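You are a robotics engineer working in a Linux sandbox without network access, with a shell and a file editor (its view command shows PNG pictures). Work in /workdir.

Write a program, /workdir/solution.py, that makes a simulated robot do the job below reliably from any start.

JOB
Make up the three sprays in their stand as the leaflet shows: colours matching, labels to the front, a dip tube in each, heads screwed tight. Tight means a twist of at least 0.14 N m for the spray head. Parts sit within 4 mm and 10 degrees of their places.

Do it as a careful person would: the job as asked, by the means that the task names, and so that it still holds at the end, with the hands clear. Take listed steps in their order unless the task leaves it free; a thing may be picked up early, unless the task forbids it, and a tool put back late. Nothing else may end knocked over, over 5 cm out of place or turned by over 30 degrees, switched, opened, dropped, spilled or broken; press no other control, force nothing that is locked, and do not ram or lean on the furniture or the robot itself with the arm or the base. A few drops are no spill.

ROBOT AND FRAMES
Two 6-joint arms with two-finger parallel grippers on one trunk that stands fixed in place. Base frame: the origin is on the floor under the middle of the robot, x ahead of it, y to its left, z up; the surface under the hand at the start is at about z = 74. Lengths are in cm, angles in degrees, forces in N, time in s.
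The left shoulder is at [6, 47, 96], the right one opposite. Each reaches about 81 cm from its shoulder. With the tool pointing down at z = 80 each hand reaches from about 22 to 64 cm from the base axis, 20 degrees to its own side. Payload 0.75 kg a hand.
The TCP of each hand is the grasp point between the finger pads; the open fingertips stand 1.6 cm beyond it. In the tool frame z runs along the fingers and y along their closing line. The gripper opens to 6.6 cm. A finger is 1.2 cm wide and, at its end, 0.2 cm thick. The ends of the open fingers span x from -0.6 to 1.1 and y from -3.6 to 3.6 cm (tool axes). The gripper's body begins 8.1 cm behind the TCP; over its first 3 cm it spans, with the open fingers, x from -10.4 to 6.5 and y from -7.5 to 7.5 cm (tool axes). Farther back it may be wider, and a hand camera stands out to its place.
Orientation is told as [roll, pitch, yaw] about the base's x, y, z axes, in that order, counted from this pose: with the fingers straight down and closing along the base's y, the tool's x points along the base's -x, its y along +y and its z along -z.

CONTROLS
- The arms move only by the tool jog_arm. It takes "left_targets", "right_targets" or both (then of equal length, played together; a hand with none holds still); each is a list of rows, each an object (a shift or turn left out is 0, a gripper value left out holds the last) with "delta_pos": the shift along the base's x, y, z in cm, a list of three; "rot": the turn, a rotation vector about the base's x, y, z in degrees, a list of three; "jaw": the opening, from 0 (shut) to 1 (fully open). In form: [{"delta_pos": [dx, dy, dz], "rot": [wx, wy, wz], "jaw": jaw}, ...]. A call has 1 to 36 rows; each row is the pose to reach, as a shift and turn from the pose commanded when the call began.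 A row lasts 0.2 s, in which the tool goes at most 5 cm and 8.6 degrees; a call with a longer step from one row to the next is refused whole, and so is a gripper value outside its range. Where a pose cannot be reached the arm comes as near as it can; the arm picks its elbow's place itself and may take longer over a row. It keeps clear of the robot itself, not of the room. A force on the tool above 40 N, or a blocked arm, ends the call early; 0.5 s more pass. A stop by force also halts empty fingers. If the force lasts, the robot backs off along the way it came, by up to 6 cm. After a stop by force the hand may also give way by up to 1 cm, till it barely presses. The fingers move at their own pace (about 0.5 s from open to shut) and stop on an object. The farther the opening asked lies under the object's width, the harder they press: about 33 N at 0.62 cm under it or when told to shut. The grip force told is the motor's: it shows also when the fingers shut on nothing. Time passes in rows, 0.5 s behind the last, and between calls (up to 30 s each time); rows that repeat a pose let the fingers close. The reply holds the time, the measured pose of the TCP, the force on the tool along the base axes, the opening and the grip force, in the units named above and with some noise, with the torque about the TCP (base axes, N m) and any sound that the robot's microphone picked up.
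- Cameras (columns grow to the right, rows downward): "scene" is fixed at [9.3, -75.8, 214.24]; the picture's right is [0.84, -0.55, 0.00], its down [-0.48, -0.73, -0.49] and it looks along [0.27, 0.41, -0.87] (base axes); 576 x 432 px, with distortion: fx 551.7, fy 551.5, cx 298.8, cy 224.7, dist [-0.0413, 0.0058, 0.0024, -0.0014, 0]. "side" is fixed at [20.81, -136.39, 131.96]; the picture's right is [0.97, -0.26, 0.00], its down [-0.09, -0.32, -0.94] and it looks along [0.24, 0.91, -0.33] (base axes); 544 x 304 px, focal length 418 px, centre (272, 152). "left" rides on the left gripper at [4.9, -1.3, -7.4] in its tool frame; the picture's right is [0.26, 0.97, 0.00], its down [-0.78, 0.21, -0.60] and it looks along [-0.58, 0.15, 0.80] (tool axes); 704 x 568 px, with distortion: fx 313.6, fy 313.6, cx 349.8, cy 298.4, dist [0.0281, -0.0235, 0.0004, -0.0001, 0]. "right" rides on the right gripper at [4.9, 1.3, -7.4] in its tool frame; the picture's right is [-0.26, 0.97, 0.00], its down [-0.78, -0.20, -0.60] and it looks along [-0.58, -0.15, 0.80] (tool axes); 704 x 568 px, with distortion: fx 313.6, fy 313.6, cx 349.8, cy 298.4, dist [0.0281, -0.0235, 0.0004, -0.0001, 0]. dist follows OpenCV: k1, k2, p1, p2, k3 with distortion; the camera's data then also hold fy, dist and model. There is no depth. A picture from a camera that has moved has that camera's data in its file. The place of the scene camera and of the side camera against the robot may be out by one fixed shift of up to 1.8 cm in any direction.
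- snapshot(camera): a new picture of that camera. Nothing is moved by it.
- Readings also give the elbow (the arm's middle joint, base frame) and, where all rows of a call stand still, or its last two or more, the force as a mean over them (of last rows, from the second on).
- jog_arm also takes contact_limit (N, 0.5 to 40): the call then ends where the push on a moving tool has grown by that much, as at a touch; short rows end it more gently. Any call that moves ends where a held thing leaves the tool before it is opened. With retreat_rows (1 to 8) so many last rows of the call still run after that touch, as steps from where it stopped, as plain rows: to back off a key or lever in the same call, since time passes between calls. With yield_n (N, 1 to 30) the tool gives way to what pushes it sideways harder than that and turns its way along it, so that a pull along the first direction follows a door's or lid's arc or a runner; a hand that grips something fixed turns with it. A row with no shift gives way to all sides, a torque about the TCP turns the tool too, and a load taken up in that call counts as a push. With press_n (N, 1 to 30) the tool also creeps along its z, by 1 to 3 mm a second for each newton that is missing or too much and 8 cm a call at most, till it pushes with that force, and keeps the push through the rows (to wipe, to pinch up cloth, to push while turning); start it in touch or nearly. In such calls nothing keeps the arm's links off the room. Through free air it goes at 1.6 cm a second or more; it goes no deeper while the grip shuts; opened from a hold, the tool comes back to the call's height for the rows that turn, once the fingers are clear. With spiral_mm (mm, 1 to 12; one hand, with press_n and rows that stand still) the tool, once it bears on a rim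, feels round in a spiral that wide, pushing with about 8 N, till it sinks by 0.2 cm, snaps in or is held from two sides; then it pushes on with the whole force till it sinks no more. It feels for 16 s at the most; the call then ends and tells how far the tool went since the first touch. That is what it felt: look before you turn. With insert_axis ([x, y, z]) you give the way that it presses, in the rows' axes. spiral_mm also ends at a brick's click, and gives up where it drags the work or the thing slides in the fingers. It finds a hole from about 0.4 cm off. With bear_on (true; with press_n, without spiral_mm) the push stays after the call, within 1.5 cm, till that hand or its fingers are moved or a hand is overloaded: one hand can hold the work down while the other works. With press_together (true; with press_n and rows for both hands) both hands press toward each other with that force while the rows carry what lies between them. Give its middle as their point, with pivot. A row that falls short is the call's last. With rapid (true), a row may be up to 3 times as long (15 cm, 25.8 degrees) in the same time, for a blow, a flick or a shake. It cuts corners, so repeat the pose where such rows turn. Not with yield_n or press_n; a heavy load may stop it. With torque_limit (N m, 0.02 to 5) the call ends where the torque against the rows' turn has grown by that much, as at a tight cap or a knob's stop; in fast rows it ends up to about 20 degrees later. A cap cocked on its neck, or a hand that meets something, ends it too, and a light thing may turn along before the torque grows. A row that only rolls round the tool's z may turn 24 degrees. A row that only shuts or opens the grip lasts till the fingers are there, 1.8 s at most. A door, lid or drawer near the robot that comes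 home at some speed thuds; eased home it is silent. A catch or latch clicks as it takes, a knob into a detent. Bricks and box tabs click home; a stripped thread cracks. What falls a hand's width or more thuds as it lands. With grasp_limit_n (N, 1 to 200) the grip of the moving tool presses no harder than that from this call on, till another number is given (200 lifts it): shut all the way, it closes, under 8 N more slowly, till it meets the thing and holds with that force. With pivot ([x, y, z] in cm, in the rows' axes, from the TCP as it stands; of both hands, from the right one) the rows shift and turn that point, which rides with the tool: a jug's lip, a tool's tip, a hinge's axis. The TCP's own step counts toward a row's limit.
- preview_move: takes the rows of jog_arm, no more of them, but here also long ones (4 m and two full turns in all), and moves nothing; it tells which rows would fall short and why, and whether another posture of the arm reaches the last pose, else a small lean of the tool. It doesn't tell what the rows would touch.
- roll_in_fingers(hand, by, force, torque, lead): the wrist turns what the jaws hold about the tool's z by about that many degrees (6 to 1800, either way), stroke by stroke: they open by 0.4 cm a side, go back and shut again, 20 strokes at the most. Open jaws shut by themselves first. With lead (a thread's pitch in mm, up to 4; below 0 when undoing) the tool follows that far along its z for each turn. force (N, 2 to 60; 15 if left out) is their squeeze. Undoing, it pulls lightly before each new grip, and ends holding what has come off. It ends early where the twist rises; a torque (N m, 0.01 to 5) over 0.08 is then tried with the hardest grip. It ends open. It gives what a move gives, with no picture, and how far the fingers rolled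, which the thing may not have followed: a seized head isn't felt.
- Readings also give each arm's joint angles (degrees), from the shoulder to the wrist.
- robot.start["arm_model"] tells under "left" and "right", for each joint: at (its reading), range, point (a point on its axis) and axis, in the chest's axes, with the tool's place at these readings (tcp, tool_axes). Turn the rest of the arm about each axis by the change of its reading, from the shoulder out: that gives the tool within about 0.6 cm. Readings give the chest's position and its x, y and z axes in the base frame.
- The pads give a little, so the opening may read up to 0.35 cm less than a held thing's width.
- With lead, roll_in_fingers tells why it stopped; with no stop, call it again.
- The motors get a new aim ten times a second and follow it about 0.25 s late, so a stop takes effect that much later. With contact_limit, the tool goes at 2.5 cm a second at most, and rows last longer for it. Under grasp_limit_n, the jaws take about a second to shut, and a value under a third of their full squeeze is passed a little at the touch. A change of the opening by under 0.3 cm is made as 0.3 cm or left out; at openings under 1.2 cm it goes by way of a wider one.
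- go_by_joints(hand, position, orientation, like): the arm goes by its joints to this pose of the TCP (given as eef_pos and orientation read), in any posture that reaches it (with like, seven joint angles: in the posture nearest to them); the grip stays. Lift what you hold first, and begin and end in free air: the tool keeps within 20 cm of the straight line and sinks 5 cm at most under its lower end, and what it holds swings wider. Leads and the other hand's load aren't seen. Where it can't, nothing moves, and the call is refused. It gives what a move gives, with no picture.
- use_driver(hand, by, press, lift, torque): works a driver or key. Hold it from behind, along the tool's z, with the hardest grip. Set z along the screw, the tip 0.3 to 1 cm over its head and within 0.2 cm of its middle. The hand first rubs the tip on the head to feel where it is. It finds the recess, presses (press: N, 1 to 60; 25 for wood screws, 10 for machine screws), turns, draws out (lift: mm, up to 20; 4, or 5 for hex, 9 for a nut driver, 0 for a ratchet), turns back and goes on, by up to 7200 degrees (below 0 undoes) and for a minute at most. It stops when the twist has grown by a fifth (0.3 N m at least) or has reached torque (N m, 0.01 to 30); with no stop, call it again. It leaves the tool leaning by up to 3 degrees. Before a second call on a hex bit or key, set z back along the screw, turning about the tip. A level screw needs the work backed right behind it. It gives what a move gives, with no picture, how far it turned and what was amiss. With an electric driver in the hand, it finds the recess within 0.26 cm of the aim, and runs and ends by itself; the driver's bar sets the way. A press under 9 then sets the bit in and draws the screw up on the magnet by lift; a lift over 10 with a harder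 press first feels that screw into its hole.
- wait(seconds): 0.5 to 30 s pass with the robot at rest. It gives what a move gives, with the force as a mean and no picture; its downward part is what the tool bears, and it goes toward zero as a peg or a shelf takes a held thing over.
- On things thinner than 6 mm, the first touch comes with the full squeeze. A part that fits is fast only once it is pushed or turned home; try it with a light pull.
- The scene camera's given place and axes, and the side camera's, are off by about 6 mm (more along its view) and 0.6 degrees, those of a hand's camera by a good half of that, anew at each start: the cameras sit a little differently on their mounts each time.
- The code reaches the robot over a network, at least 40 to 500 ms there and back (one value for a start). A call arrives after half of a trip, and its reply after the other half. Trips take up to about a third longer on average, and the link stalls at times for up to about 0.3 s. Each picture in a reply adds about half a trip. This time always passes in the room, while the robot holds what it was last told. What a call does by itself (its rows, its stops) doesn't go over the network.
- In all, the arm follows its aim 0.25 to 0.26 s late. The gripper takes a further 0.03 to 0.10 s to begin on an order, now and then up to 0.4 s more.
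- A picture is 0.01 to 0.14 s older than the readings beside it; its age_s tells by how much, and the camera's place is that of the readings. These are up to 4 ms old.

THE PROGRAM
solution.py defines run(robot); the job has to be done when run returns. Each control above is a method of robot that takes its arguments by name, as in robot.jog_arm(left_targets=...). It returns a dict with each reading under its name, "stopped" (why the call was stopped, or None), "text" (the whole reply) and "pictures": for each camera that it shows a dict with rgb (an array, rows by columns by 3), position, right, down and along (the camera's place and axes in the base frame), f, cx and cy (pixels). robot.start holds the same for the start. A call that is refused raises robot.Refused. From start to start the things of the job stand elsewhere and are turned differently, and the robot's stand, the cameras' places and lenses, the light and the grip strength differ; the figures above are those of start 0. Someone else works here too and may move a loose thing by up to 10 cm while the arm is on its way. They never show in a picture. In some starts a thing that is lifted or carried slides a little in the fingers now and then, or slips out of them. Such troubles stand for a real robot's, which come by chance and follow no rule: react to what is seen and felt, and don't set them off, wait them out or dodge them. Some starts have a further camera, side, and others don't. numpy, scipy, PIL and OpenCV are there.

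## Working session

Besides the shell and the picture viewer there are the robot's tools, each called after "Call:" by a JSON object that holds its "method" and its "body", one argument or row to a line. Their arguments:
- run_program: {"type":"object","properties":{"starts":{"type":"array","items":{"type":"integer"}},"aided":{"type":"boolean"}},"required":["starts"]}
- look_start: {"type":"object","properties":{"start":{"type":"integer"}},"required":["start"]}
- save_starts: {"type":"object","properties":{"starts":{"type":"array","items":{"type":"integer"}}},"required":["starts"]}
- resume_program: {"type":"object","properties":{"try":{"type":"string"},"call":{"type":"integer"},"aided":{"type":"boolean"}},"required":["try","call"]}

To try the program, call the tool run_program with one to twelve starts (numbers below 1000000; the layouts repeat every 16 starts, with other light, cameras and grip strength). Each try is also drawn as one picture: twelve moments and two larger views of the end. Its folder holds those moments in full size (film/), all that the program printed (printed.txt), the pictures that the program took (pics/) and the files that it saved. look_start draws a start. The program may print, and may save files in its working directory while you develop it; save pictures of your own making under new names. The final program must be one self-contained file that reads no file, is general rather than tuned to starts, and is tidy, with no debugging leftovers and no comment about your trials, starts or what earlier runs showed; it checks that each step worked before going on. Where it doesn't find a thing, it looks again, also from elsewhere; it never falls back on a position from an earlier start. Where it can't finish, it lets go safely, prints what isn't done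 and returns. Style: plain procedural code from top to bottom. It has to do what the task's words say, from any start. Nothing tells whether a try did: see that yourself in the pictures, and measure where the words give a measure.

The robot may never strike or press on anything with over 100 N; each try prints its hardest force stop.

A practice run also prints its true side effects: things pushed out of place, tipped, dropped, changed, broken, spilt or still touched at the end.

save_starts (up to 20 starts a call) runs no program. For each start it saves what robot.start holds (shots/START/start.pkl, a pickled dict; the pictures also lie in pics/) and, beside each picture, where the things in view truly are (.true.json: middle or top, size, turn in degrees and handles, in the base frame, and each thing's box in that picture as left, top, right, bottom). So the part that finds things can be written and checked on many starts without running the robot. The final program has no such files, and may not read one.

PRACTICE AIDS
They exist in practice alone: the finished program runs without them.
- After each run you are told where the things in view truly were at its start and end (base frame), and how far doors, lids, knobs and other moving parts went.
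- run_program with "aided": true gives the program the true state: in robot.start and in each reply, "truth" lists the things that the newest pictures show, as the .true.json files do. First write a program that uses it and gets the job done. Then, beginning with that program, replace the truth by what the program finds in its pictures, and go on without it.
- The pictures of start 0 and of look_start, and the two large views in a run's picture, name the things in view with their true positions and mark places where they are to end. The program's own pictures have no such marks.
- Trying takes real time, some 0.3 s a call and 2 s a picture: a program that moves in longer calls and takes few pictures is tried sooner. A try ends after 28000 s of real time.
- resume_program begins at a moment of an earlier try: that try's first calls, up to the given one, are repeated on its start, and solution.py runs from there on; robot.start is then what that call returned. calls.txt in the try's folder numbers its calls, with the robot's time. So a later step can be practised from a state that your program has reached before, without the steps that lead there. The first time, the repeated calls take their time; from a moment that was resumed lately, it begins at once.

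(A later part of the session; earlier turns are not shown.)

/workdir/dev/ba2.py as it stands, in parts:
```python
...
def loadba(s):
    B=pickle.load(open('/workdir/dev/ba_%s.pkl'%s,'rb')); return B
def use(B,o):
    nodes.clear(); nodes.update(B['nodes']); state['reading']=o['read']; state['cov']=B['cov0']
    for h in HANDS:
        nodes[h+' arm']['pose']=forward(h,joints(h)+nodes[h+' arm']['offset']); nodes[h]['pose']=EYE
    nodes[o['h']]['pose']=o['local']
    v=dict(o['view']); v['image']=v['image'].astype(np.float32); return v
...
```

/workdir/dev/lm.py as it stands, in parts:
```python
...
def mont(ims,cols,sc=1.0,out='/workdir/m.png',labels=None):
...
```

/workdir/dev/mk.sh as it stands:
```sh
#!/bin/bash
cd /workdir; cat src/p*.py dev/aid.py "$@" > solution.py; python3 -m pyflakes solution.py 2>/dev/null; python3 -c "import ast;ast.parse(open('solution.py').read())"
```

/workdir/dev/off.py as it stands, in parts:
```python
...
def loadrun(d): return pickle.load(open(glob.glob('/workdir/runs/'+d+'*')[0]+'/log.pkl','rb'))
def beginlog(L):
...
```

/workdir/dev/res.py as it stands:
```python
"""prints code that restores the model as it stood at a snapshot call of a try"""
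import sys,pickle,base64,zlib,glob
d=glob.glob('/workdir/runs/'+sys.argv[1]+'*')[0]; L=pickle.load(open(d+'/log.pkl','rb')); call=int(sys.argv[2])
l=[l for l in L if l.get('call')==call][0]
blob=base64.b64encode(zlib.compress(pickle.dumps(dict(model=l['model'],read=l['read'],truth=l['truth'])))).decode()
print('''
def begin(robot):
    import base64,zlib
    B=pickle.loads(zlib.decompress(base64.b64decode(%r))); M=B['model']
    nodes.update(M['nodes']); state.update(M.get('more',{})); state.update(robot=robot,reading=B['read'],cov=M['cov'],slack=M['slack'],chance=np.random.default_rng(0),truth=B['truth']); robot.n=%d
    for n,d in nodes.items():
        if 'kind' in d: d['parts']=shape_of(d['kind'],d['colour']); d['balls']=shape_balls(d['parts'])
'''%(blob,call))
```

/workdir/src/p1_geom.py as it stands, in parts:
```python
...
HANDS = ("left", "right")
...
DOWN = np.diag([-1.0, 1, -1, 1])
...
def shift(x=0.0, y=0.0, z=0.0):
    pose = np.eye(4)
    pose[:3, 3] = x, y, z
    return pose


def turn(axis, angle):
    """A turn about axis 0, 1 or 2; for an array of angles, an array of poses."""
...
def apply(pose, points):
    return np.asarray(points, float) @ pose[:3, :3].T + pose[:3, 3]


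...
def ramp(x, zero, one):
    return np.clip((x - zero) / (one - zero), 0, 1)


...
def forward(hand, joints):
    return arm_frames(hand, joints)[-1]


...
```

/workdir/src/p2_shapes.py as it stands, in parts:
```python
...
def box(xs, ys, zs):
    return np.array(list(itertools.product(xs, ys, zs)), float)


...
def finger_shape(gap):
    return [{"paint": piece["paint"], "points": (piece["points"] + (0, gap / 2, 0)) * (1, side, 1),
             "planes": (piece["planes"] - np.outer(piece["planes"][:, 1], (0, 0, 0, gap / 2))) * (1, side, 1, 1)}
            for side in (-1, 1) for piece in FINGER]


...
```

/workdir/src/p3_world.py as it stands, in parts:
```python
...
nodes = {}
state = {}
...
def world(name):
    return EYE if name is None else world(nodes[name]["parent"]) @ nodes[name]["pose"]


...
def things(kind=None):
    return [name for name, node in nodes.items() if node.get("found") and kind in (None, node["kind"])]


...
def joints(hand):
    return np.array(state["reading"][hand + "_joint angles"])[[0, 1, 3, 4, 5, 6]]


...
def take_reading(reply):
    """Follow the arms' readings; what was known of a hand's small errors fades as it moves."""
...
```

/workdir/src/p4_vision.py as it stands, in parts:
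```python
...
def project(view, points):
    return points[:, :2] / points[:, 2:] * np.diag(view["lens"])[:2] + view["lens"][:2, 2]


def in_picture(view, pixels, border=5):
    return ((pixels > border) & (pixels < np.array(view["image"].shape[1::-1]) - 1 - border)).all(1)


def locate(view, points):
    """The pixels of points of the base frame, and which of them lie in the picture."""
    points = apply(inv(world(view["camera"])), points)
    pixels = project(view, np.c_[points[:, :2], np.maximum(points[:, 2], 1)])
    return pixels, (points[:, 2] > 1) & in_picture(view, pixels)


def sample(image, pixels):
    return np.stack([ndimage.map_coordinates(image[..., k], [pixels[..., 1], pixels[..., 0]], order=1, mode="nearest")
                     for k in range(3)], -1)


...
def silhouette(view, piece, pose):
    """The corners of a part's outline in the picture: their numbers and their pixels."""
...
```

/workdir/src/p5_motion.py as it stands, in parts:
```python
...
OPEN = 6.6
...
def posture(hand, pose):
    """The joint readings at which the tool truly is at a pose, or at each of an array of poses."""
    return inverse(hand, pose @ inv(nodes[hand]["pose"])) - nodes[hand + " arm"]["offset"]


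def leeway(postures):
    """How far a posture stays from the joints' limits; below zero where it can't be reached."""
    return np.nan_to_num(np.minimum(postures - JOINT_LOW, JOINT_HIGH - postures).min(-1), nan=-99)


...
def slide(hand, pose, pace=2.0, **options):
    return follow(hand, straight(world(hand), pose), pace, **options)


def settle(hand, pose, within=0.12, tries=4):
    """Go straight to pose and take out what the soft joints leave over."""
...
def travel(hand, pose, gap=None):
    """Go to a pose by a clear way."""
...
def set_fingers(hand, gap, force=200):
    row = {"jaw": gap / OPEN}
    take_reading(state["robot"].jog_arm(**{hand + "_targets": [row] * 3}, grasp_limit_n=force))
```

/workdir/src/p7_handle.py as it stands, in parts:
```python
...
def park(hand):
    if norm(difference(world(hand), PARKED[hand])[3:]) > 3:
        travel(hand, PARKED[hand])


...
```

View /workdir/m.png

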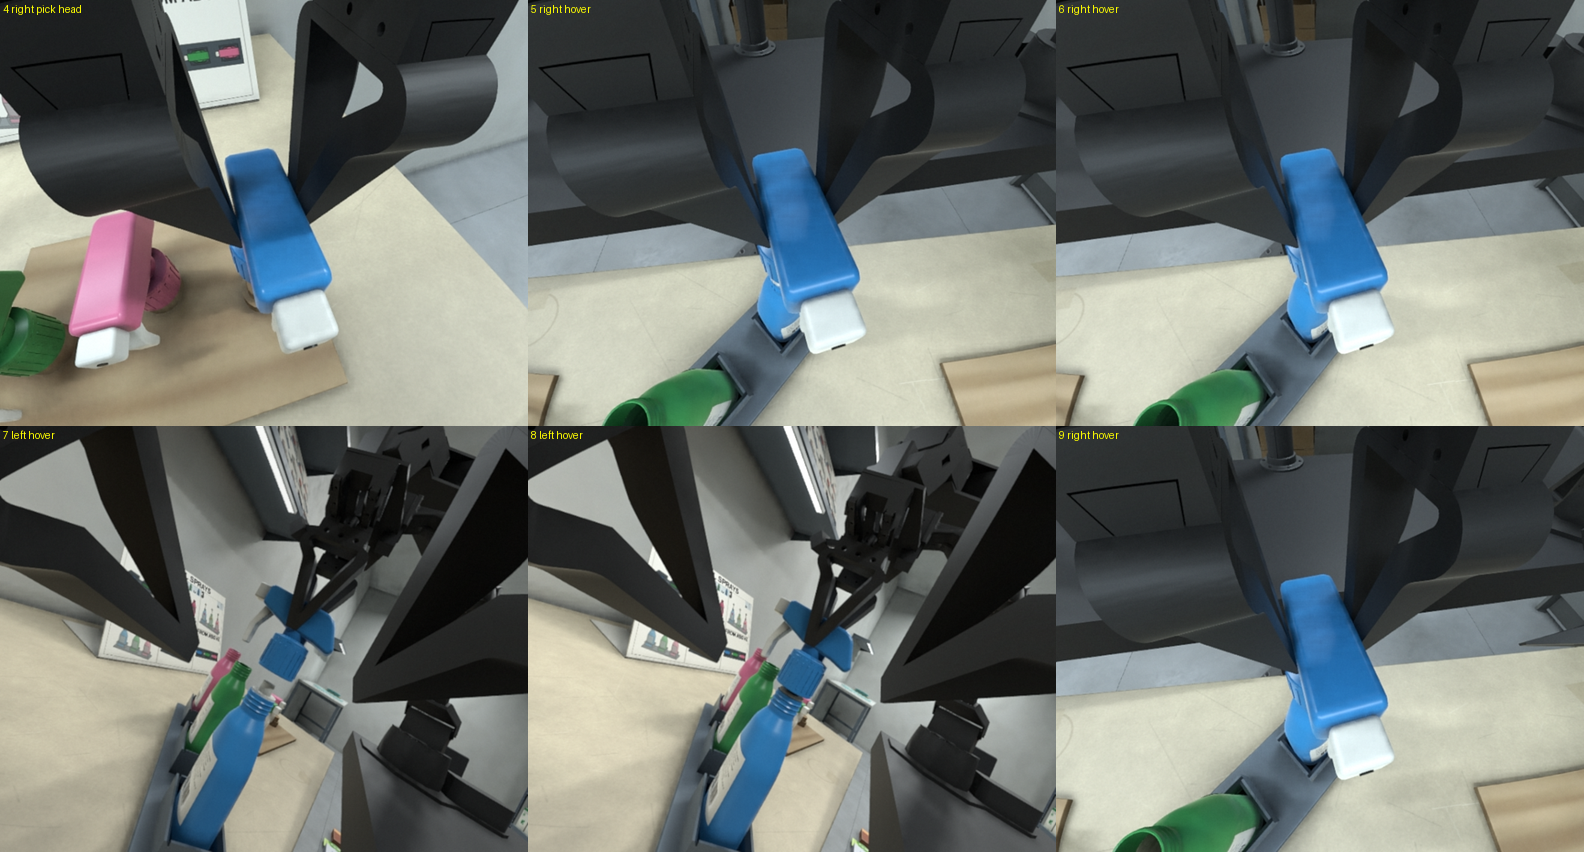

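Call:
{"method": "resume_program", "body": {
  "try": "012_start12",
  "call": 302,
  "aided": true
}}

```text
start 12: the program ran to its end; ended at 481 s after 66 calls; force stops 0; side effects: refill blue head is still touched; picture: runs/013_start12/film.png
truly, at the start (base frame, cm): spray stand middle [47.4, -6.4, 76.1], turned -94.0 degrees; refill bottle middle [47.0, 16.2, 81.9], turned -116.0 degrees; dip tube middle [53.5, 32.1, 82.0], turned 86.0 degrees; refill bottle middle [40.7, 33.4, 81.9], turned 2.0 degrees; dip tube middle [53.0, 24.6, 82.0], turned 86.0 degrees; refill bottle middle [43.9, 25.4, 81.9], turned 1.0 degrees; dip tube middle [52.8, 17.4, 82.0], turned 86.0 degrees; spray head middle [36.5, -46.1, 79.7], turned -8.0 degrees; spray head middle [38.5, -31.1, 79.7], turned -8.0 degrees; spray head middle [39.5, -38.9, 79.7], turned -8.0 degrees; spray head board middle [39.3, -38.8, 75.7], turned -98.0 degrees
truly, at the end (base frame, cm): spray stand middle [37.7, -9.8, 76.1], turned -54.0 degrees; refill bottle middle [31.2, -0.7, 82.3], turned -60.0 degrees; refill bottle middle [37.8, -9.8, 82.3], turned -54.0 degrees; dip tube middle [53.0, 24.6, 82.0], turned 86.0 degrees; refill bottle middle [44.4, -18.8, 82.3], turned -53.0 degrees; dip tube middle [52.8, 17.4, 82.0], turned 86.0 degrees; spray head middle [32.1, -0.6, 91.3], turned 180.0 degrees; spray head middle [38.5, -31.1, 79.7], turned -8.0 degrees; spray head middle [39.4, -38.9, 79.7], turned -8.0 degrees; bottle and tube board middle [47.7, 25.1, 77.0], turned -94.0 degrees; spray head board middle [39.3, -38.9, 75.7], turned -98.0 degrees
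dz -1.19 [-4.8, -6.3, 4.1] 0.03 2.2 None | head [30.9, -1.3] y50.0 t1 z88.1 | bot [31.2, -0.7] y-60.0 t1 z75.2
517.5 q6 30 dz -1.19 [-1.2, -2.0, 3.4] 0.06 2.2 None | head [30.7, -1.1] y28.0 t1 z88.0 | bot [31.2, -0.7] y-60.0 t1 z75.2
540.0 q6 54 dz -1.19 [-0.8, -2.9, 3.7] 0.07 2.2 None | head [30.6, -0.8] y5.0 t1 z88.0 | bot [31.3, -0.7] y-60.0 t1 z75.2
562.5 q6 76 dz -1.28 [-4.1, -7.1, 3.6] 0.03 2.2 None | head [30.6, -0.5] y-17.0 t1 z88.0 | bot [31.3, -0.7] y-60.0 t1 z75.2
585.0 q6 98 dz -1.28 [-5.9, -12.2, 3.1] 0.05 2.2 None | head [30.7, -0.2] y-39.0 t1 z88.0 | bot [31.2, -0.7] y-60.0 t1 z75.2
607.5 q6 121 dz -1.31 [-4.5, -7.3, 3.2] 0.09 2.2 None | head [30.9, 0.0] y-62.0 t1 z88.0 | bot [31.2, -0.7] y-60.0 t1 z75.2
630.0 q6 143 dz -1.26 [0.6, 0.9, 0.0] 0.05 2.2 None | head [31.2, 0.1] y-84.0 t1 z88.0 | bot [31.2, -0.7] y-60.0 t1 z75.2
652.5 q6 166 dz -1.21 [2.2, 5.8, -1.9] 0.09 2.2 None | head [31.6, 0.1] y-107.0 t1 z88.0 | bot [31.2, -0.7] y-60.0 t1 z75.3
call 354 459.8 227.15503001213074
   free [31.4, 0.1] y-106.0 t0 z87.9
675.0 q6 8 dz -1.07 [1.9, 6.0, 3.0] 0.1 2.2 None | head [32.0, 0.0] y-129.0 t1 z87.8 | bot [31.2, -0.7] y-60.0 t1 z75.2
697.5 q6 31 dz -1.11 [-8.5, -14.3, 0.0] 0.06 2.2 None | head [32.2, -0.3] y-152.0 t1 z87.8 | bot [31.2, -0.7] y-60.0 t1 z75.2
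720.0 q6 53 dz -1.13 [-8.4, -15.8, 1.8] 0.28 2.2 None | head [32.3, -0.6] y-173.0 t1 z87.8 | bot [31.3, -0.7] y-61.0 t1 z75.2
742.5 q6 66 dz -1.13 [5.0, 8.2, 4.3] 0.02 2.33 stopped in row 3 (right hand): the torque grew by the amount | head [32.1, -0.6] y180.0 t0 z87.8 | bot [31.2, -0.7] y-60.0 t0 z75.2
call 368 480.8 282.63451743125916
time_s: 479.6
left_eef_pos: [28.41, 11.92, 93.7]
left_orientation: [-30.0, -56.6, -54.2]
left_ft_force: [-1.3, -0.6, 0.1]
left_wrist_torque: [-0.07, 0.06, -0.06]
left_finger_gap: 6.55
left_finger_force: 0.1
left_joint angles: [38.4, 4.1, 0.0, 133.9, 98.1, 43.2, -112.8]
left_elbow: [12.28, 41.99, 125.5]
right_eef_pos: [31.27, -0.35, 93.2]
right_orientation: [2.4, 0.1, -4.7]
right_ft_force: [5.0, 8.2, 4.3]
right_wrist_torque: [-0.26, 0.13, 0.02]
right_finger_gap: 2.33
right_finger_force: 22.6
right_joint angles: [61.1, 36.1, 0.0, 60.7, 1.2, 81.0, 65.6]
right_elbow: [16.91, -27.29, 116.7]
right joints allow a turn about the tool's z of: [110.0, -240.0]
chest position: [0.0, -0.01, 95.98]
chest axes: [[1.0, 0.0, 0.0], [0.0, 1.0, 0.0], [0.0, 0.0, 1.0]]
stopped in row 3 (right hand): the torque grew by the amount asked; the commanded pose is now the measured one
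```

```bash
cd /workdir; cat runs/013*/printed.txt | cut -c1-220
```

```text
22.5 q6 -105 dz -0.02 [5.0, 8.6, 12.8] 0.11 2.2 None | head [32.1, -0.9] y164.0 t0 z88.6 | bot [31.2, -0.7] y-55.0 t0 z75.2
45.0 q6 -82 dz -0.08 [2.7, 2.2, 10.4] 0.11 2.2 None | head [31.9, -1.2] y141.0 t0 z88.6 | bot [31.2, -0.6] y-56.0 t0 z75.2
67.5 q6 -60 dz -0.09 [-8.6, -15.0, 0.9] 0.05 2.21 None | head [31.7, -1.4] y118.0 t1 z88.5 | bot [31.2, -0.6] y-56.0 t1 z75.2
90.0 q6 -37 dz -0.09 [-8.2, -16.2, 0.6] 0.05 2.21 None | head [31.4, -1.4] y96.0 t1 z88.5 | bot [31.2, -0.6] y-57.0 t1 z75.2
112.5 q6 -15 dz -0.08 [-8.4, -14.2, -1.1] 0.05 2.21 None | head [31.1, -1.4] y73.0 t1 z88.5 | bot [31.2, -0.6] y-58.0 t1 z75.2
135.0 q6 8 dz -0.13 [-5.2, -5.6, 1.6] 0.03 2.21 None | head [30.9, -1.3] y50.0 t1 z88.5 | bot [31.3, -0.6] y-59.0 t1 z75.2
157.5 q6 30 dz -0.13 [-2.1, -2.9, 3.4] 0.08 2.21 None | head [30.8, -1.0] y28.0 t2 z88.4 | bot [31.3, -0.6] y-59.0 t2 z75.2
180.0 q6 53 dz -0.13 [-6.1, -10.3, 1.3] 0.04 2.2 None | head [30.9, -0.7] y5.0 t2 z88.4 | bot [31.4, -0.7] y-59.0 t2 z75.1
202.5 q6 76 dz -0.13 [-3.0, -7.3, 0.5] 0.02 2.2 None | head [30.8, -0.6] y-17.0 t2 z88.4 | bot [31.3, -0.7] y-59.0 t2 z75.2
225.0 q6 98 dz -0.23 [1.9, -0.6, 6.6] 0.05 2.2 None | head [30.9, -0.4] y-40.0 t2 z88.3 | bot [31.3, -0.8] y-60.0 t2 z75.2
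247.5 q6 121 dz -0.28 [1.5, 4.6, 10.6] 0.09 2.2 None | head [31.1, -0.2] y-62.0 t2 z88.3 | bot [31.3, -0.8] y-60.0 t2 z75.2
270.0 q6 143 dz -0.29 [0.0, -0.1, 5.4] 0.04 2.2 None | head [31.3, 0.0] y-84.0 t1 z88.3 | bot [31.2, -0.8] y-60.0 t1 z75.2
292.5 q6 165 dz -0.34 [0.6, 2.3, 7.5] 0.05 2.2 None | head [31.6, 0.0] y-107.0 t1 z88.3 | bot [31.2, -0.8] y-60.0 t1 z75.2
call 318 407.1 80.58071851730347
   free [31.4, 0.1] y-107.0 t0 z88.3
315.0 q6 8 dz -0.67 [4.5, 7.5, 1.2] 0.07 2.2 None | head [31.8, 0.0] y-129.0 t0 z88.3 | bot [31.2, -0.7] y-60.0 t0 z75.2
337.5 q6 31 dz -0.71 [-7.2, -9.9, 4.3] 0.08 2.2 None | head [32.1, -0.2] y-152.0 t1 z88.2 | bot [31.2, -0.6] y-60.0 t1 z75.2
360.0 q6 53 dz -0.69 [5.0, 11.4, 9.7] 0.09 2.2 None | head [32.3, -0.6] y-174.0 t1 z88.2 | bot [31.2, -0.7] y-60.0 t1 z75.2
382.5 q6 76 dz -0.69 [-2.8, -3.7, 6.6] 0.05 2.2 None | head [32.3, -1.0] y163.0 t1 z88.2 | bot [31.2, -0.7] y-60.0 t1 z75.2
405.0 q6 98 dz -0.84 [1.8, 2.9, 12.4] 0.06 2.2 None | head [32.0, -1.2] y141.0 t1 z88.1 | bot [31.2, -0.7] y-60.0 t1 z75.2
427.5 q6 120 dz -0.89 [0.3, 2.1, 10.5] 0.05 2.2 None | head [31.7, -1.4] y118.0 t1 z88.1 | bot [31.2, -0.7] y-60.0 t1 z75.2
450.0 q6 143 dz -0.89 [0.4, 1.9, 10.1] 0.08 2.2 None | head [31.5, -1.5] y96.0 t1 z88.1 | bot [31.2, -0.7] y-60.0 t1 z75.2
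472.5 q6 166 dz -0.91 [-4.3, -6.1, 7.4] 0.02 2.21 None | head [31.2, -1.4] y73.0 t1 z88.1 | bot [31.2, -0.7] y-60.0 t1 z75.2
call 336 433.2 155.0986430644989
   free [30.9, -1.5] y73.0 t0 z88.1
495.0 q6 8 dz -1.19 [-4.8, -6.3, 4.1] 0.03 2.2 None | head [30.9, -1.3] y50.0 t1 z88.1 | bot [31.2, -0.7] y-60.0 t1 z75.2
517.5 q6 30 dz -1.19 [-1.2, -2.0, 3.4] 0.06 2.2 None | head [30.7, -1.1] y28.0 t1 z88.0 | bot [31.2, -0.7] y-60.0 t1 z75.2
540.0 q6 54 dz -1.19 [-0.8, -2.9, 3.7] 0.07 2.2 None | head [30.6, -0.8] y5.0 t1 z88.0 | bot [31.3, -0.7] y-60.0 t1 z75.2
562.5 q6 76 dz -1.28 [-4.1, -7.1, 3.6] 0.03 2.2 None | head [30.6, -0.5] y-17.0 t1 z88.0 | bot [31.3, -0.7] y-60.0 t1 z75.2
585.0 q6 98 dz -1.28 [-5.9, -12.2, 3.1] 0.05 2.2 None | head [30.7, -0.2] y-39.0 t1 z88.0 | bot [31.2, -0.7] y-60.0 t1 z75.2
607.5 q6 121 dz -1.31 [-4.5, -7.3, 3.2] 0.09 2.2 None | head [30.9, 0.0] y-62.0 t1 z88.0 | bot [31.2, -0.7] y-60.0 t1 z75.2
630.0 q6 143 dz -1.26 [0.6, 0.9, 0.0] 0.05 2.2 None | head [31.2, 0.1] y-84.0 t1 z88.0 | bot [31.2, -0.7] y-60.0 t1 z75.2
652.5 q6 166 dz -1.21 [2.2, 5.8, -1.9] 0.09 2.2 None | head [31.6, 0.1] y-107.0 t1 z88.0 | bot [31.2, -0.7] y-60.0 t1 z75.3
call 354 459.8 227.15503001213074
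   free [31.4, 0.1] y-106.0 t0 z87.9
675.0 q6 8 dz -1.07 [1.9, 6.0, 3.0] 0.1 2.2 None | head [32.0, 0.0] y-129.0 t1 z87.8 | bot [31.2, -0.7] y-60.0 t1 z75.2
697.5 q6 31 dz -1.11 [-8.5, -14.3, 0.0] 0.06 2.2 None | head [32.2, -0.3] y-152.0 t1 z87.8 | bot [31.2, -0.7] y-60.0 t1 z75.2
720.0 q6 53 dz -1.13 [-8.4, -15.8, 1.8] 0.28 2.2 None | head [32.3, -0.6] y-173.0 t1 z87.8 | bot [31.3, -0.7] y-61.0 t1 z75.2
742.5 q6 66 dz -1.13 [5.0, 8.2, 4.3] 0.02 2.33 stopped in row 3 (right hand): the torque grew by the amount | head [32.1, -0.6] y180.0 t0 z87.8 | bot [31.2, -0.7] y-60.0 t0 z75.2
call 368 480.8 282.63451743125916
time_s: 479.6
left_eef_pos: [28.41, 11.92, 93.7]
left_orientation: [-30.0, -56.6, -54.2]
left_ft_force: [-1.3, -0.6, 0.1]
left_wrist_torque: [-0.07, 0.06, -0.06]
left_finger_gap: 6.55
left_finger_force: 0.1
left_joint angles: [38.4, 4.1, 0.0, 133.9, 98.1, 43.2, -112.8]
left_elbow: [12.28, 41.99, 125.5]
right_eef_pos: [31.27, -0.35, 93.2]
right_orientation: [2.4, 0.1, -4.7]
right_ft_force: [5.0, 8.2, 4.3]
right_wrist_torque: [-0.26, 0.13, 0.02]
right_finger_gap: 2.33
right_finger_force: 22.6
right_joint angles: [61.1, 36.1, 0.0, 60.7, 1.2, 81.0, 65.6]
right_elbow: [16.91, -27.29, 116.7]
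right joints allow a turn about the tool's z of: [110.0, -240.0]
chest position: [0.0, -0.01, 95.98]
chest axes: [[1.0, 0.0, 0.0], [0.0, 1.0, 0.0], [0.0, 0.0, 1.0]]
stopped in row 3 (right hand): the torque grew by the amount asked; the commanded pose is now the measured one
```

```bash
cd /workdir && cat > dev/e7.py <<'EOF'
def tt(k):
    T=[t for t in state['truth'] if t['name']==k]; t=min(T,key=lambda t:norm(np.array(t['centre'][:2])-(31,-1))); return 'y%s t%s z%s'%(t['yaw'],t['tilt'],t['foot_top_z'][0])
def go(robot):
    h='right'; G=world(h); set_fingers(h,OPEN); slide(h,shift(z=3.6)@G); G=G@turn(2,-90)@turn(2,-90); travel(h,shift(z=3.6)@G); settle(h,G); set_fingers(h,0)
    def roll(a,n=1,**o):
        z=forward(h,joints(h))[:3,2]
        r=robot.jog_arm(right_targets=[{'rot':(z*a*k/n).tolist()} for k in range(1,n+1)],**o); take_reading(r)
        print('q6 %.1f'%joints(h)[5],'Tz %.2f'%np.dot(r[h+'_wrist_torque'],-z),r[h+'_finger_gap'],r[h+'_finger_force'],r['stopped'] and r['stopped'][:50],'| head',tt('spray head'),'| bot',tt('refill bottle'),[l for l in r['text'].split('\n') if 'sound' in l or 'heard' in l or 'crack' in l])
    roll(45,3)
    for k in range(16): roll(2.5)
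    for k in range(5): roll(5)
    for k in range(9): roll(-5)
    set_fingers(h,OPEN); slide(h,shift(z=4)@world(h)); print(tt('spray head'),tt('refill bottle'))
EOF
python3 dev/res.py 013 354 > dev/_r.py && dev/mk.sh dev/e3.py dev/_r.py dev/e7.py
```

```text
(no output)
```

Call:
{"method": "resume_program", "body": {
  "try": "013_start12",
  "call": 354,
  "aided": true
}}

```text
start 12: the program ran to its end; ended at 506 s after 41 calls; force stops 0; side effects: none; picture: runs/014_start12/film.png
truly, at the start (base frame, cm): spray stand middle [47.4, -6.4, 76.1], turned -94.0 degrees; refill bottle middle [47.0, 16.2, 81.9], turned -116.0 degrees; dip tube middle [53.5, 32.1, 82.0], turned 86.0 degrees; refill bottle middle [40.7, 33.4, 81.9], turned 2.0 degrees; dip tube middle [53.0, 24.6, 82.0], turned 86.0 degrees; refill bottle middle [43.9, 25.4, 81.9], turned 1.0 degrees; dip tube middle [52.8, 17.4, 82.0], turned 86.0 degrees; spray head middle [36.5, -46.1, 79.7], turned -8.0 degrees; spray head middle [38.5, -31.1, 79.7], turned -8.0 degrees; spray head middle [39.5, -38.9, 79.7], turned -8.0 degrees; spray head board middle [39.3, -38.8, 75.7], turned -98.0 degrees
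truly, at the end (base frame, cm): spray stand middle [37.8, -9.8, 76.1], turned -54.0 degrees; refill bottle middle [31.2, -0.8, 82.3], turned -49.0 degrees; refill bottle middle [37.8, -9.8, 82.3], turned -54.0 degrees; dip tube middle [53.0, 24.6, 82.0], turned 86.0 degrees; refill bottle middle [44.4, -18.8, 82.3], turned -53.0 degrees; dip tube middle [52.8, 17.4, 82.0], turned 86.0 degrees; spray head middle [32.1, -0.6, 91.3], turned -166.0 degrees; spray head middle [38.5, -31.1, 79.7], turned -8.0 degrees; spray head middle [39.4, -38.9, 79.7], turned -8.0 degrees; bottle and tube board middle [47.7, 25.1, 77.0], turned -94.0 degrees; spray head board middle [39.3, -38.9, 75.7], turned -98.0 degrees
q6 30.5 Tz 0.05 2.21 22.6 None | head y-151.0 t2 z87.8 | bot y-59.0 t2 z75.2 []
q6 33.0 Tz 0.07 2.2 22.6 None | head y-153.0 t2 z87.8 | bot y-59.0 t2 z75.2 []
q6 35.4 Tz 0.09 2.2 23.5 None | head y-156.0 t2 z87.8 | bot y-60.0 t2 z75.2 []
q6 38.3 Tz 0.18 2.2 23.2 None | head y-158.0 t2 z87.8 | bot y-60.0 t2 z75.2 []
q6 40.3 Tz 0.18 2.2 23.2 None | head y-161.0 t2 z87.8 | bot y-60.0 t2 z75.2 []
q6 42.7 Tz 0.18 2.2 23.2 None | head y-163.0 t2 z87.8 | bot y-60.0 t2 z75.2 []
q6 45.1 Tz 0.22 2.2 23.1 None | head y-165.0 t2 z87.8 | bot y-60.0 t2 z75.2 []
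q6 47.6 Tz 0.26 2.2 23.7 None | head y-168.0 t2 z87.8 | bot y-60.0 t2 z75.2 []
q6 50.4 Tz 0.24 2.2 23.2 None | head y-170.0 t2 z87.8 | bot y-60.0 t2 z75.2 []
q6 52.7 Tz 0.32 2.2 22.9 None | head y-173.0 t2 z87.7 | bot y-60.0 t2 z75.2 []
q6 54.9 Tz 0.29 2.2 22.9 None | head y-175.0 t2 z87.7 | bot y-60.0 t1 z75.2 []
q6 57.6 Tz 0.32 2.2 23.1 None | head y-177.0 t1 z87.8 | bot y-61.0 t1 z75.2 []
q6 59.9 Tz 0.28 2.2 23.1 None | head y-180.0 t1 z87.8 | bot y-61.0 t1 z75.2 []
q6 61.8 Tz 0.56 2.21 23.1 None | head y179.0 t1 z87.7 | bot y-61.0 t1 z75.2 []
q6 63.6 Tz 0.67 2.24 23.0 None | head y179.0 t1 z87.8 | bot y-61.0 t1 z75.2 []
q6 66.1 Tz 0.73 2.27 23.0 None | head y178.0 t1 z87.8 | bot y-62.0 t1 z75.2 []
q6 68.2 Tz 0.78 2.33 22.8 None | head y178.0 t1 z87.8 | bot y-62.0 t1 z75.2 []
q6 72.5 Tz 0.93 2.46 23.0 None | head y178.0 t1 z87.8 | bot y-62.0 t1 z75.2 []
q6 77.1 Tz 1.17 2.6 23.2 None | head y178.0 t1 z87.8 | bot y-62.0 t1 z75.2 []
q6 81.2 Tz 1.37 2.76 22.5 None | head y178.0 t1 z87.9 | bot y-62.0 t1 z75.2 []
q6 85.1 Tz 1.72 2.94 22.5 None | head y177.0 t0 z87.9 | bot y-63.0 t0 z75.2 []
q6 88.7 Tz 2.05 3.15 22.4 None | head y177.0 t0 z87.9 | bot y-63.0 t0 z75.2 []
q6 83.2 Tz 0.24 2.91 22.5 None | head y179.0 t0 z87.9 | bot y-61.0 t0 z75.2 []
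q6 78.3 Tz 0.14 2.7 23.1 None | head y179.0 t0 z87.9 | bot y-61.0 t0 z75.2 []
q6 73.6 Tz 0.06 2.54 23.3 None | head y179.0 t0 z87.8 | bot y-61.0 t0 z75.2 []
q6 68.8 Tz 0.04 2.39 22.8 None | head y179.0 t1 z87.8 | bot y-60.0 t1 z75.2 []
q6 64.1 Tz 0.03 2.27 23.5 None | head y-180.0 t1 z87.8 | bot y-60.0 t1 z75.2 []
q6 58.9 Tz -0.05 2.25 23.2 None | head y-176.0 t1 z87.8 | bot y-56.0 t1 z75.2 []
q6 53.8 Tz -0.06 2.24 22.6 None | head y-171.0 t1 z87.8 | bot y-51.0 t1 z75.2 []
q6 49.3 Tz -0.17 2.22 23.5 None | head y-168.0 t1 z87.8 | bot y-48.0 t1 z75.2 []
q6 44.6 Tz -0.29 2.21 22.5 None | head y-165.0 t1 z87.8 | bot y-48.0 t1 z75.2 []
y-166.0 t0 z87.9 y-49.0 t0 z75.2
```

```bash
cd /workdir && cat > dev/lab1.py <<'EOF'
from ba2 import *
xs=np.linspace(-2.9,2.9,59); zs=np.linspace(11,1.5,96); Xg,Zg=np.meshgrid(xs,zs); Yg=1.89*(1-abs(Xg/2.94)**3)**(1/3)
out={}
for s in (1,2,7,12,15):
    B=loadba(s)
    for o in B['V']:
        v=use(B,o)
        for n in things('bottle'):
            M=inv(world(v['camera']))@world(n); eye=inv(M)[:3,3]-(0,0,6); side=np.sign(eye[1]); fac=abs(eye[1])/norm(eye)
            pts=np.stack([-side*Xg,side*Yg,Zg],-1).reshape(-1,3); px,ok=locate(v,apply(world(n),pts))
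            if not ok.all() or fac<.3: continue
            im=sample(v['image'],px).reshape(96,59,3)
            if (im.max(-1)<60).mean()>.15: continue
            out.setdefault((nodes[n]['colour'],side),[]).append((fac/norm(eye),np.clip(im,0,255).astype(np.uint8),'%.1f %.0f'%(fac,norm(eye))))
ims=[];lb=[]
for k in sorted(out):
    a=sorted(out[k],key=lambda t:-t[0]); idx=np.linspace(0,len(a)-1,12).astype(int); ims+=[a[i][1] for i in idx]; lb+=[a[i][2] for i in idx]
mont(ims,12,2,labels=lb)
EOF
cd dev && python3 lab1.py
```

```text
(no output)
```

View /workdir/m.png

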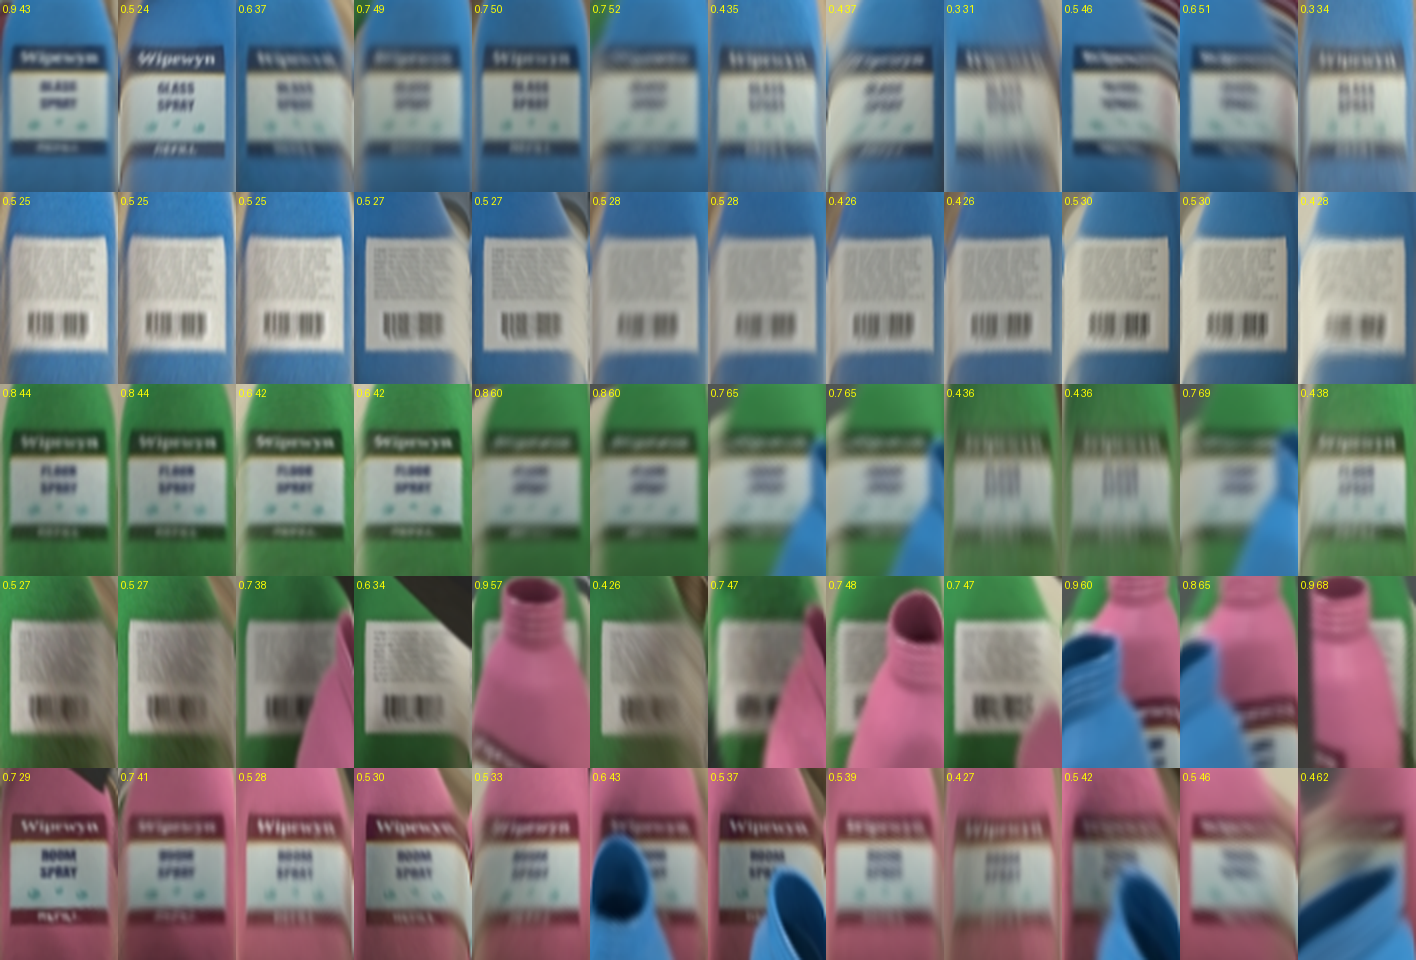

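```bash
cd /workdir && cat > dev/sv1.py <<'EOF'
from off import *
L=loadrun('011'); st=dict(L[1]['read']); beginlog([l for l in L if l['cam'] in HANDS])
lens=np.array([[313.6,0,350],[0,313.6,298],[0,0,1]])
G=box(np.arange(24,61,3),np.arange(-66,46,3),[74,88]); G=G[(G[:,2]<80)|((G[:,1]>-30)&(G[:,0]>27))]
C=[]
for h in HANDS:
    v=dict(lens=lens,image=np.zeros((568,704,3))); cam=nodes[h+' camera']['pose']; m=np.zeros((568,704),np.uint8)
    for p in finger_shape(6.6):
        s=silhouette(v,p,inv(cam))
        if s: cv2.fillConvexPoly(m,np.int32(s[1]),1)
    m=cv2.dilate(m,np.ones((25,25),np.uint8))
    for x,y,z,yaw,t in itertools.product((22,28,34,40),range(-55,46,10),(104,110),range(-90,91,30),(0,15,30)):
        M=shift(x,y,z)@turn(2,yaw)@turn(1,-t)@DOWN; q=posture(h,M)
        if leeway(q)<10 or (y<-5 if h=='left' else y>5): continue
        X=apply(inv(M@cam),G); px=project(v,np.c_[X[:,:2],np.maximum(X[:,2],1)]); ok=in_picture(v,px,25)&(X[:,2]>1)
        ok[ok]=m[np.int32(px[ok,1]),np.int32(px[ok,0])]==0
        d=norm(X,axis=1); steep=((M@cam)[2,3]-G[:,2])/d
        C.append((h,(x,y,z,yaw,t),ok*ramp(d,75,45)*ramp(steep,.35,.6),q))
W=np.array([c[2] for c in C]); print(len(C))
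def val(s): return (1-np.exp(-s/1.2)).mean(-1)
for n in (3,4):
    rng=np.random.default_rng(0); best=None
    for rep in range(6):
        hs=['left']*n+['right']*n; idx={h:np.array([i for i,c in enumerate(C) if c[0]==h]) for h in HANDS}; sel=[rng.choice(idx[h]) for h in hs]
        for it in range(5):
            for k,h in enumerate(hs):
                rest=W[sel].sum(0)-W[sel[k]]; pen=np.array([sum(.01*(norm(np.array(C[i][1][:2])-C[j][1][:2])<9) for kk,j in enumerate(sel) if kk!=k) for i in idx[h]])
                sel[k]=idx[h][(val(rest+W[idx[h]])-pen).argmax()]
        v=val(W[sel].sum(0))
        if best is None or v>best[0]: best=(v,list(sel))
    print(n,best[0],np.percentile(W[best[1]].sum(0),[1,5,20,50]))
    for i in best[1]: print('  ',C[i][:2],C[i][3])
    S=W[best[1]].sum(0)
    for z in (74,88):
        for x in range(60,23,-6): print(z,x,''.join('%d'%S[k] if len(k:=np.flatnonzero((G==(x,y,z)).all(1))) and (k:=k[0])>=0 else ' ' for y in range(45,-67,-3)))
EOF
cd dev && python3 sv1.py
```

```text
1729
3 0.8197377834870375 [0.2  1.   1.78 2.38]
   ('left', (34, 15, 110, 0, 0)) [ 48.81  14.28  63.39  -0.   102.33  48.81]
   ('left', (40, 35, 110, -90, 0)) [ 19.44   0.64  81.57  -0.    97.79 -70.56]
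   ('left', (40, 45, 110, -90, 0)) [  3.37  -3.25  86.15  -0.    97.1  -86.63]
   ('right', (28, -25, 110, 30, 0)) [45.   -8.86 92.28  0.   96.57 15.  ]
   ('right', (28, -35, 104, 30, 0)) [ 28.61 -20.45 114.66   0.    85.78  -1.39]
   ('right', (34, -15, 110, 30, 0)) [ 48.81  14.28  63.39   0.   102.33  18.81]
74 60 11122111111222112111111111111000000000
74 54 11112222222222212222222222111011101110
74 48 21112222222221122233333322222111211110
74 42 12222222222222122322233222222222211110
74 36 12222222233332222222222222222222111100
74 30 11222122222233332223333332211111111100
74 24 11222111111111222232222222221111000000
88 60 2221111112223322222222111             
88 54 2221132222223322222222111             
88 48 1222223333222123223333223             
88 42 2332222333222122233223333             
88 36 2233333333222222122122233             
88 30 2232221122233332111122222             
88 24                                       
4 0.8922264354047095 [1.   1.51 2.23 3.  ]
   ('left', (40, 45, 110, -90, 0)) [  3.37  -3.25  86.15  -0.    97.1  -86.63]
   ('left', (34, 35, 110, -90, 0)) [ 23.2  -10.08  93.55  -0.    96.53 -66.8 ]
   ('left', (34, 25, 110, -60, 0)) [ 38.16  -0.24  82.63  -0.    97.61 -21.84]
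   ('left', (34, 15, 110, 0, 0)) [ 48.81  14.28  63.39  -0.   102.33  48.81]
   ('right', (34, -15, 110, 30, 0)) [ 48.81  14.28  63.39   0.   102.33  18.81]
   ('right', (28, -35, 104, 30, 0)) [ 28.61 -20.45 114.66   0.    85.78  -1.39]
   ('right', (34, -25, 110, 0, 0)) [38.16 -0.24 82.63  0.   97.61 38.16]
   ('right', (34, -55, 104, 90, 0)) [ -15.95  -12.75  107.69    0.     85.06 -105.95]
74 60 22222221112222221111222111221111111011
74 54 22223333222333222222233333222111111111
74 48 22223333333333333343344433333211222222
74 42 23333333333333344433344333333333322221
74 36 12233333344444333333333333333333222221
74 30 12222233444432221123333333222222222211
74 24 11222112211122322221111111211122111100
88 60 1332222112333322222122111             
88 54 2332242222224432222223222             
88 48 3333333334333243223223223             
88 42 2443333444333234444324443             
88 36 2334444444333323233222233             
88 30 2232233344433332111222222             
88 24                                       
```

```bash
cd /workdir && cat > dev/e8.py <<'EOF'
SURVEY={'left':((40,44,109,-90),(28,36,107,-20),(34,26,109,-65),(33,15,109,0)),'right':((34,-55,104,90),(27,-42,106,10),(30,-28,108,35),(34,-15,109,20))}
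def go(robot):
    park('right')
    for h in HANDS:
        for *p,y in SURVEY[h]:
            travel(h,shift(*p)@turn(2,y)@DOWN); take_reading(robot.wait(seconds=.5)); robot.snapshot(camera=h)
        park(h)
    robot.snapshot(camera='scene')
EOF
dev/mk.sh dev/e8.py
```

```text
(no output)
```

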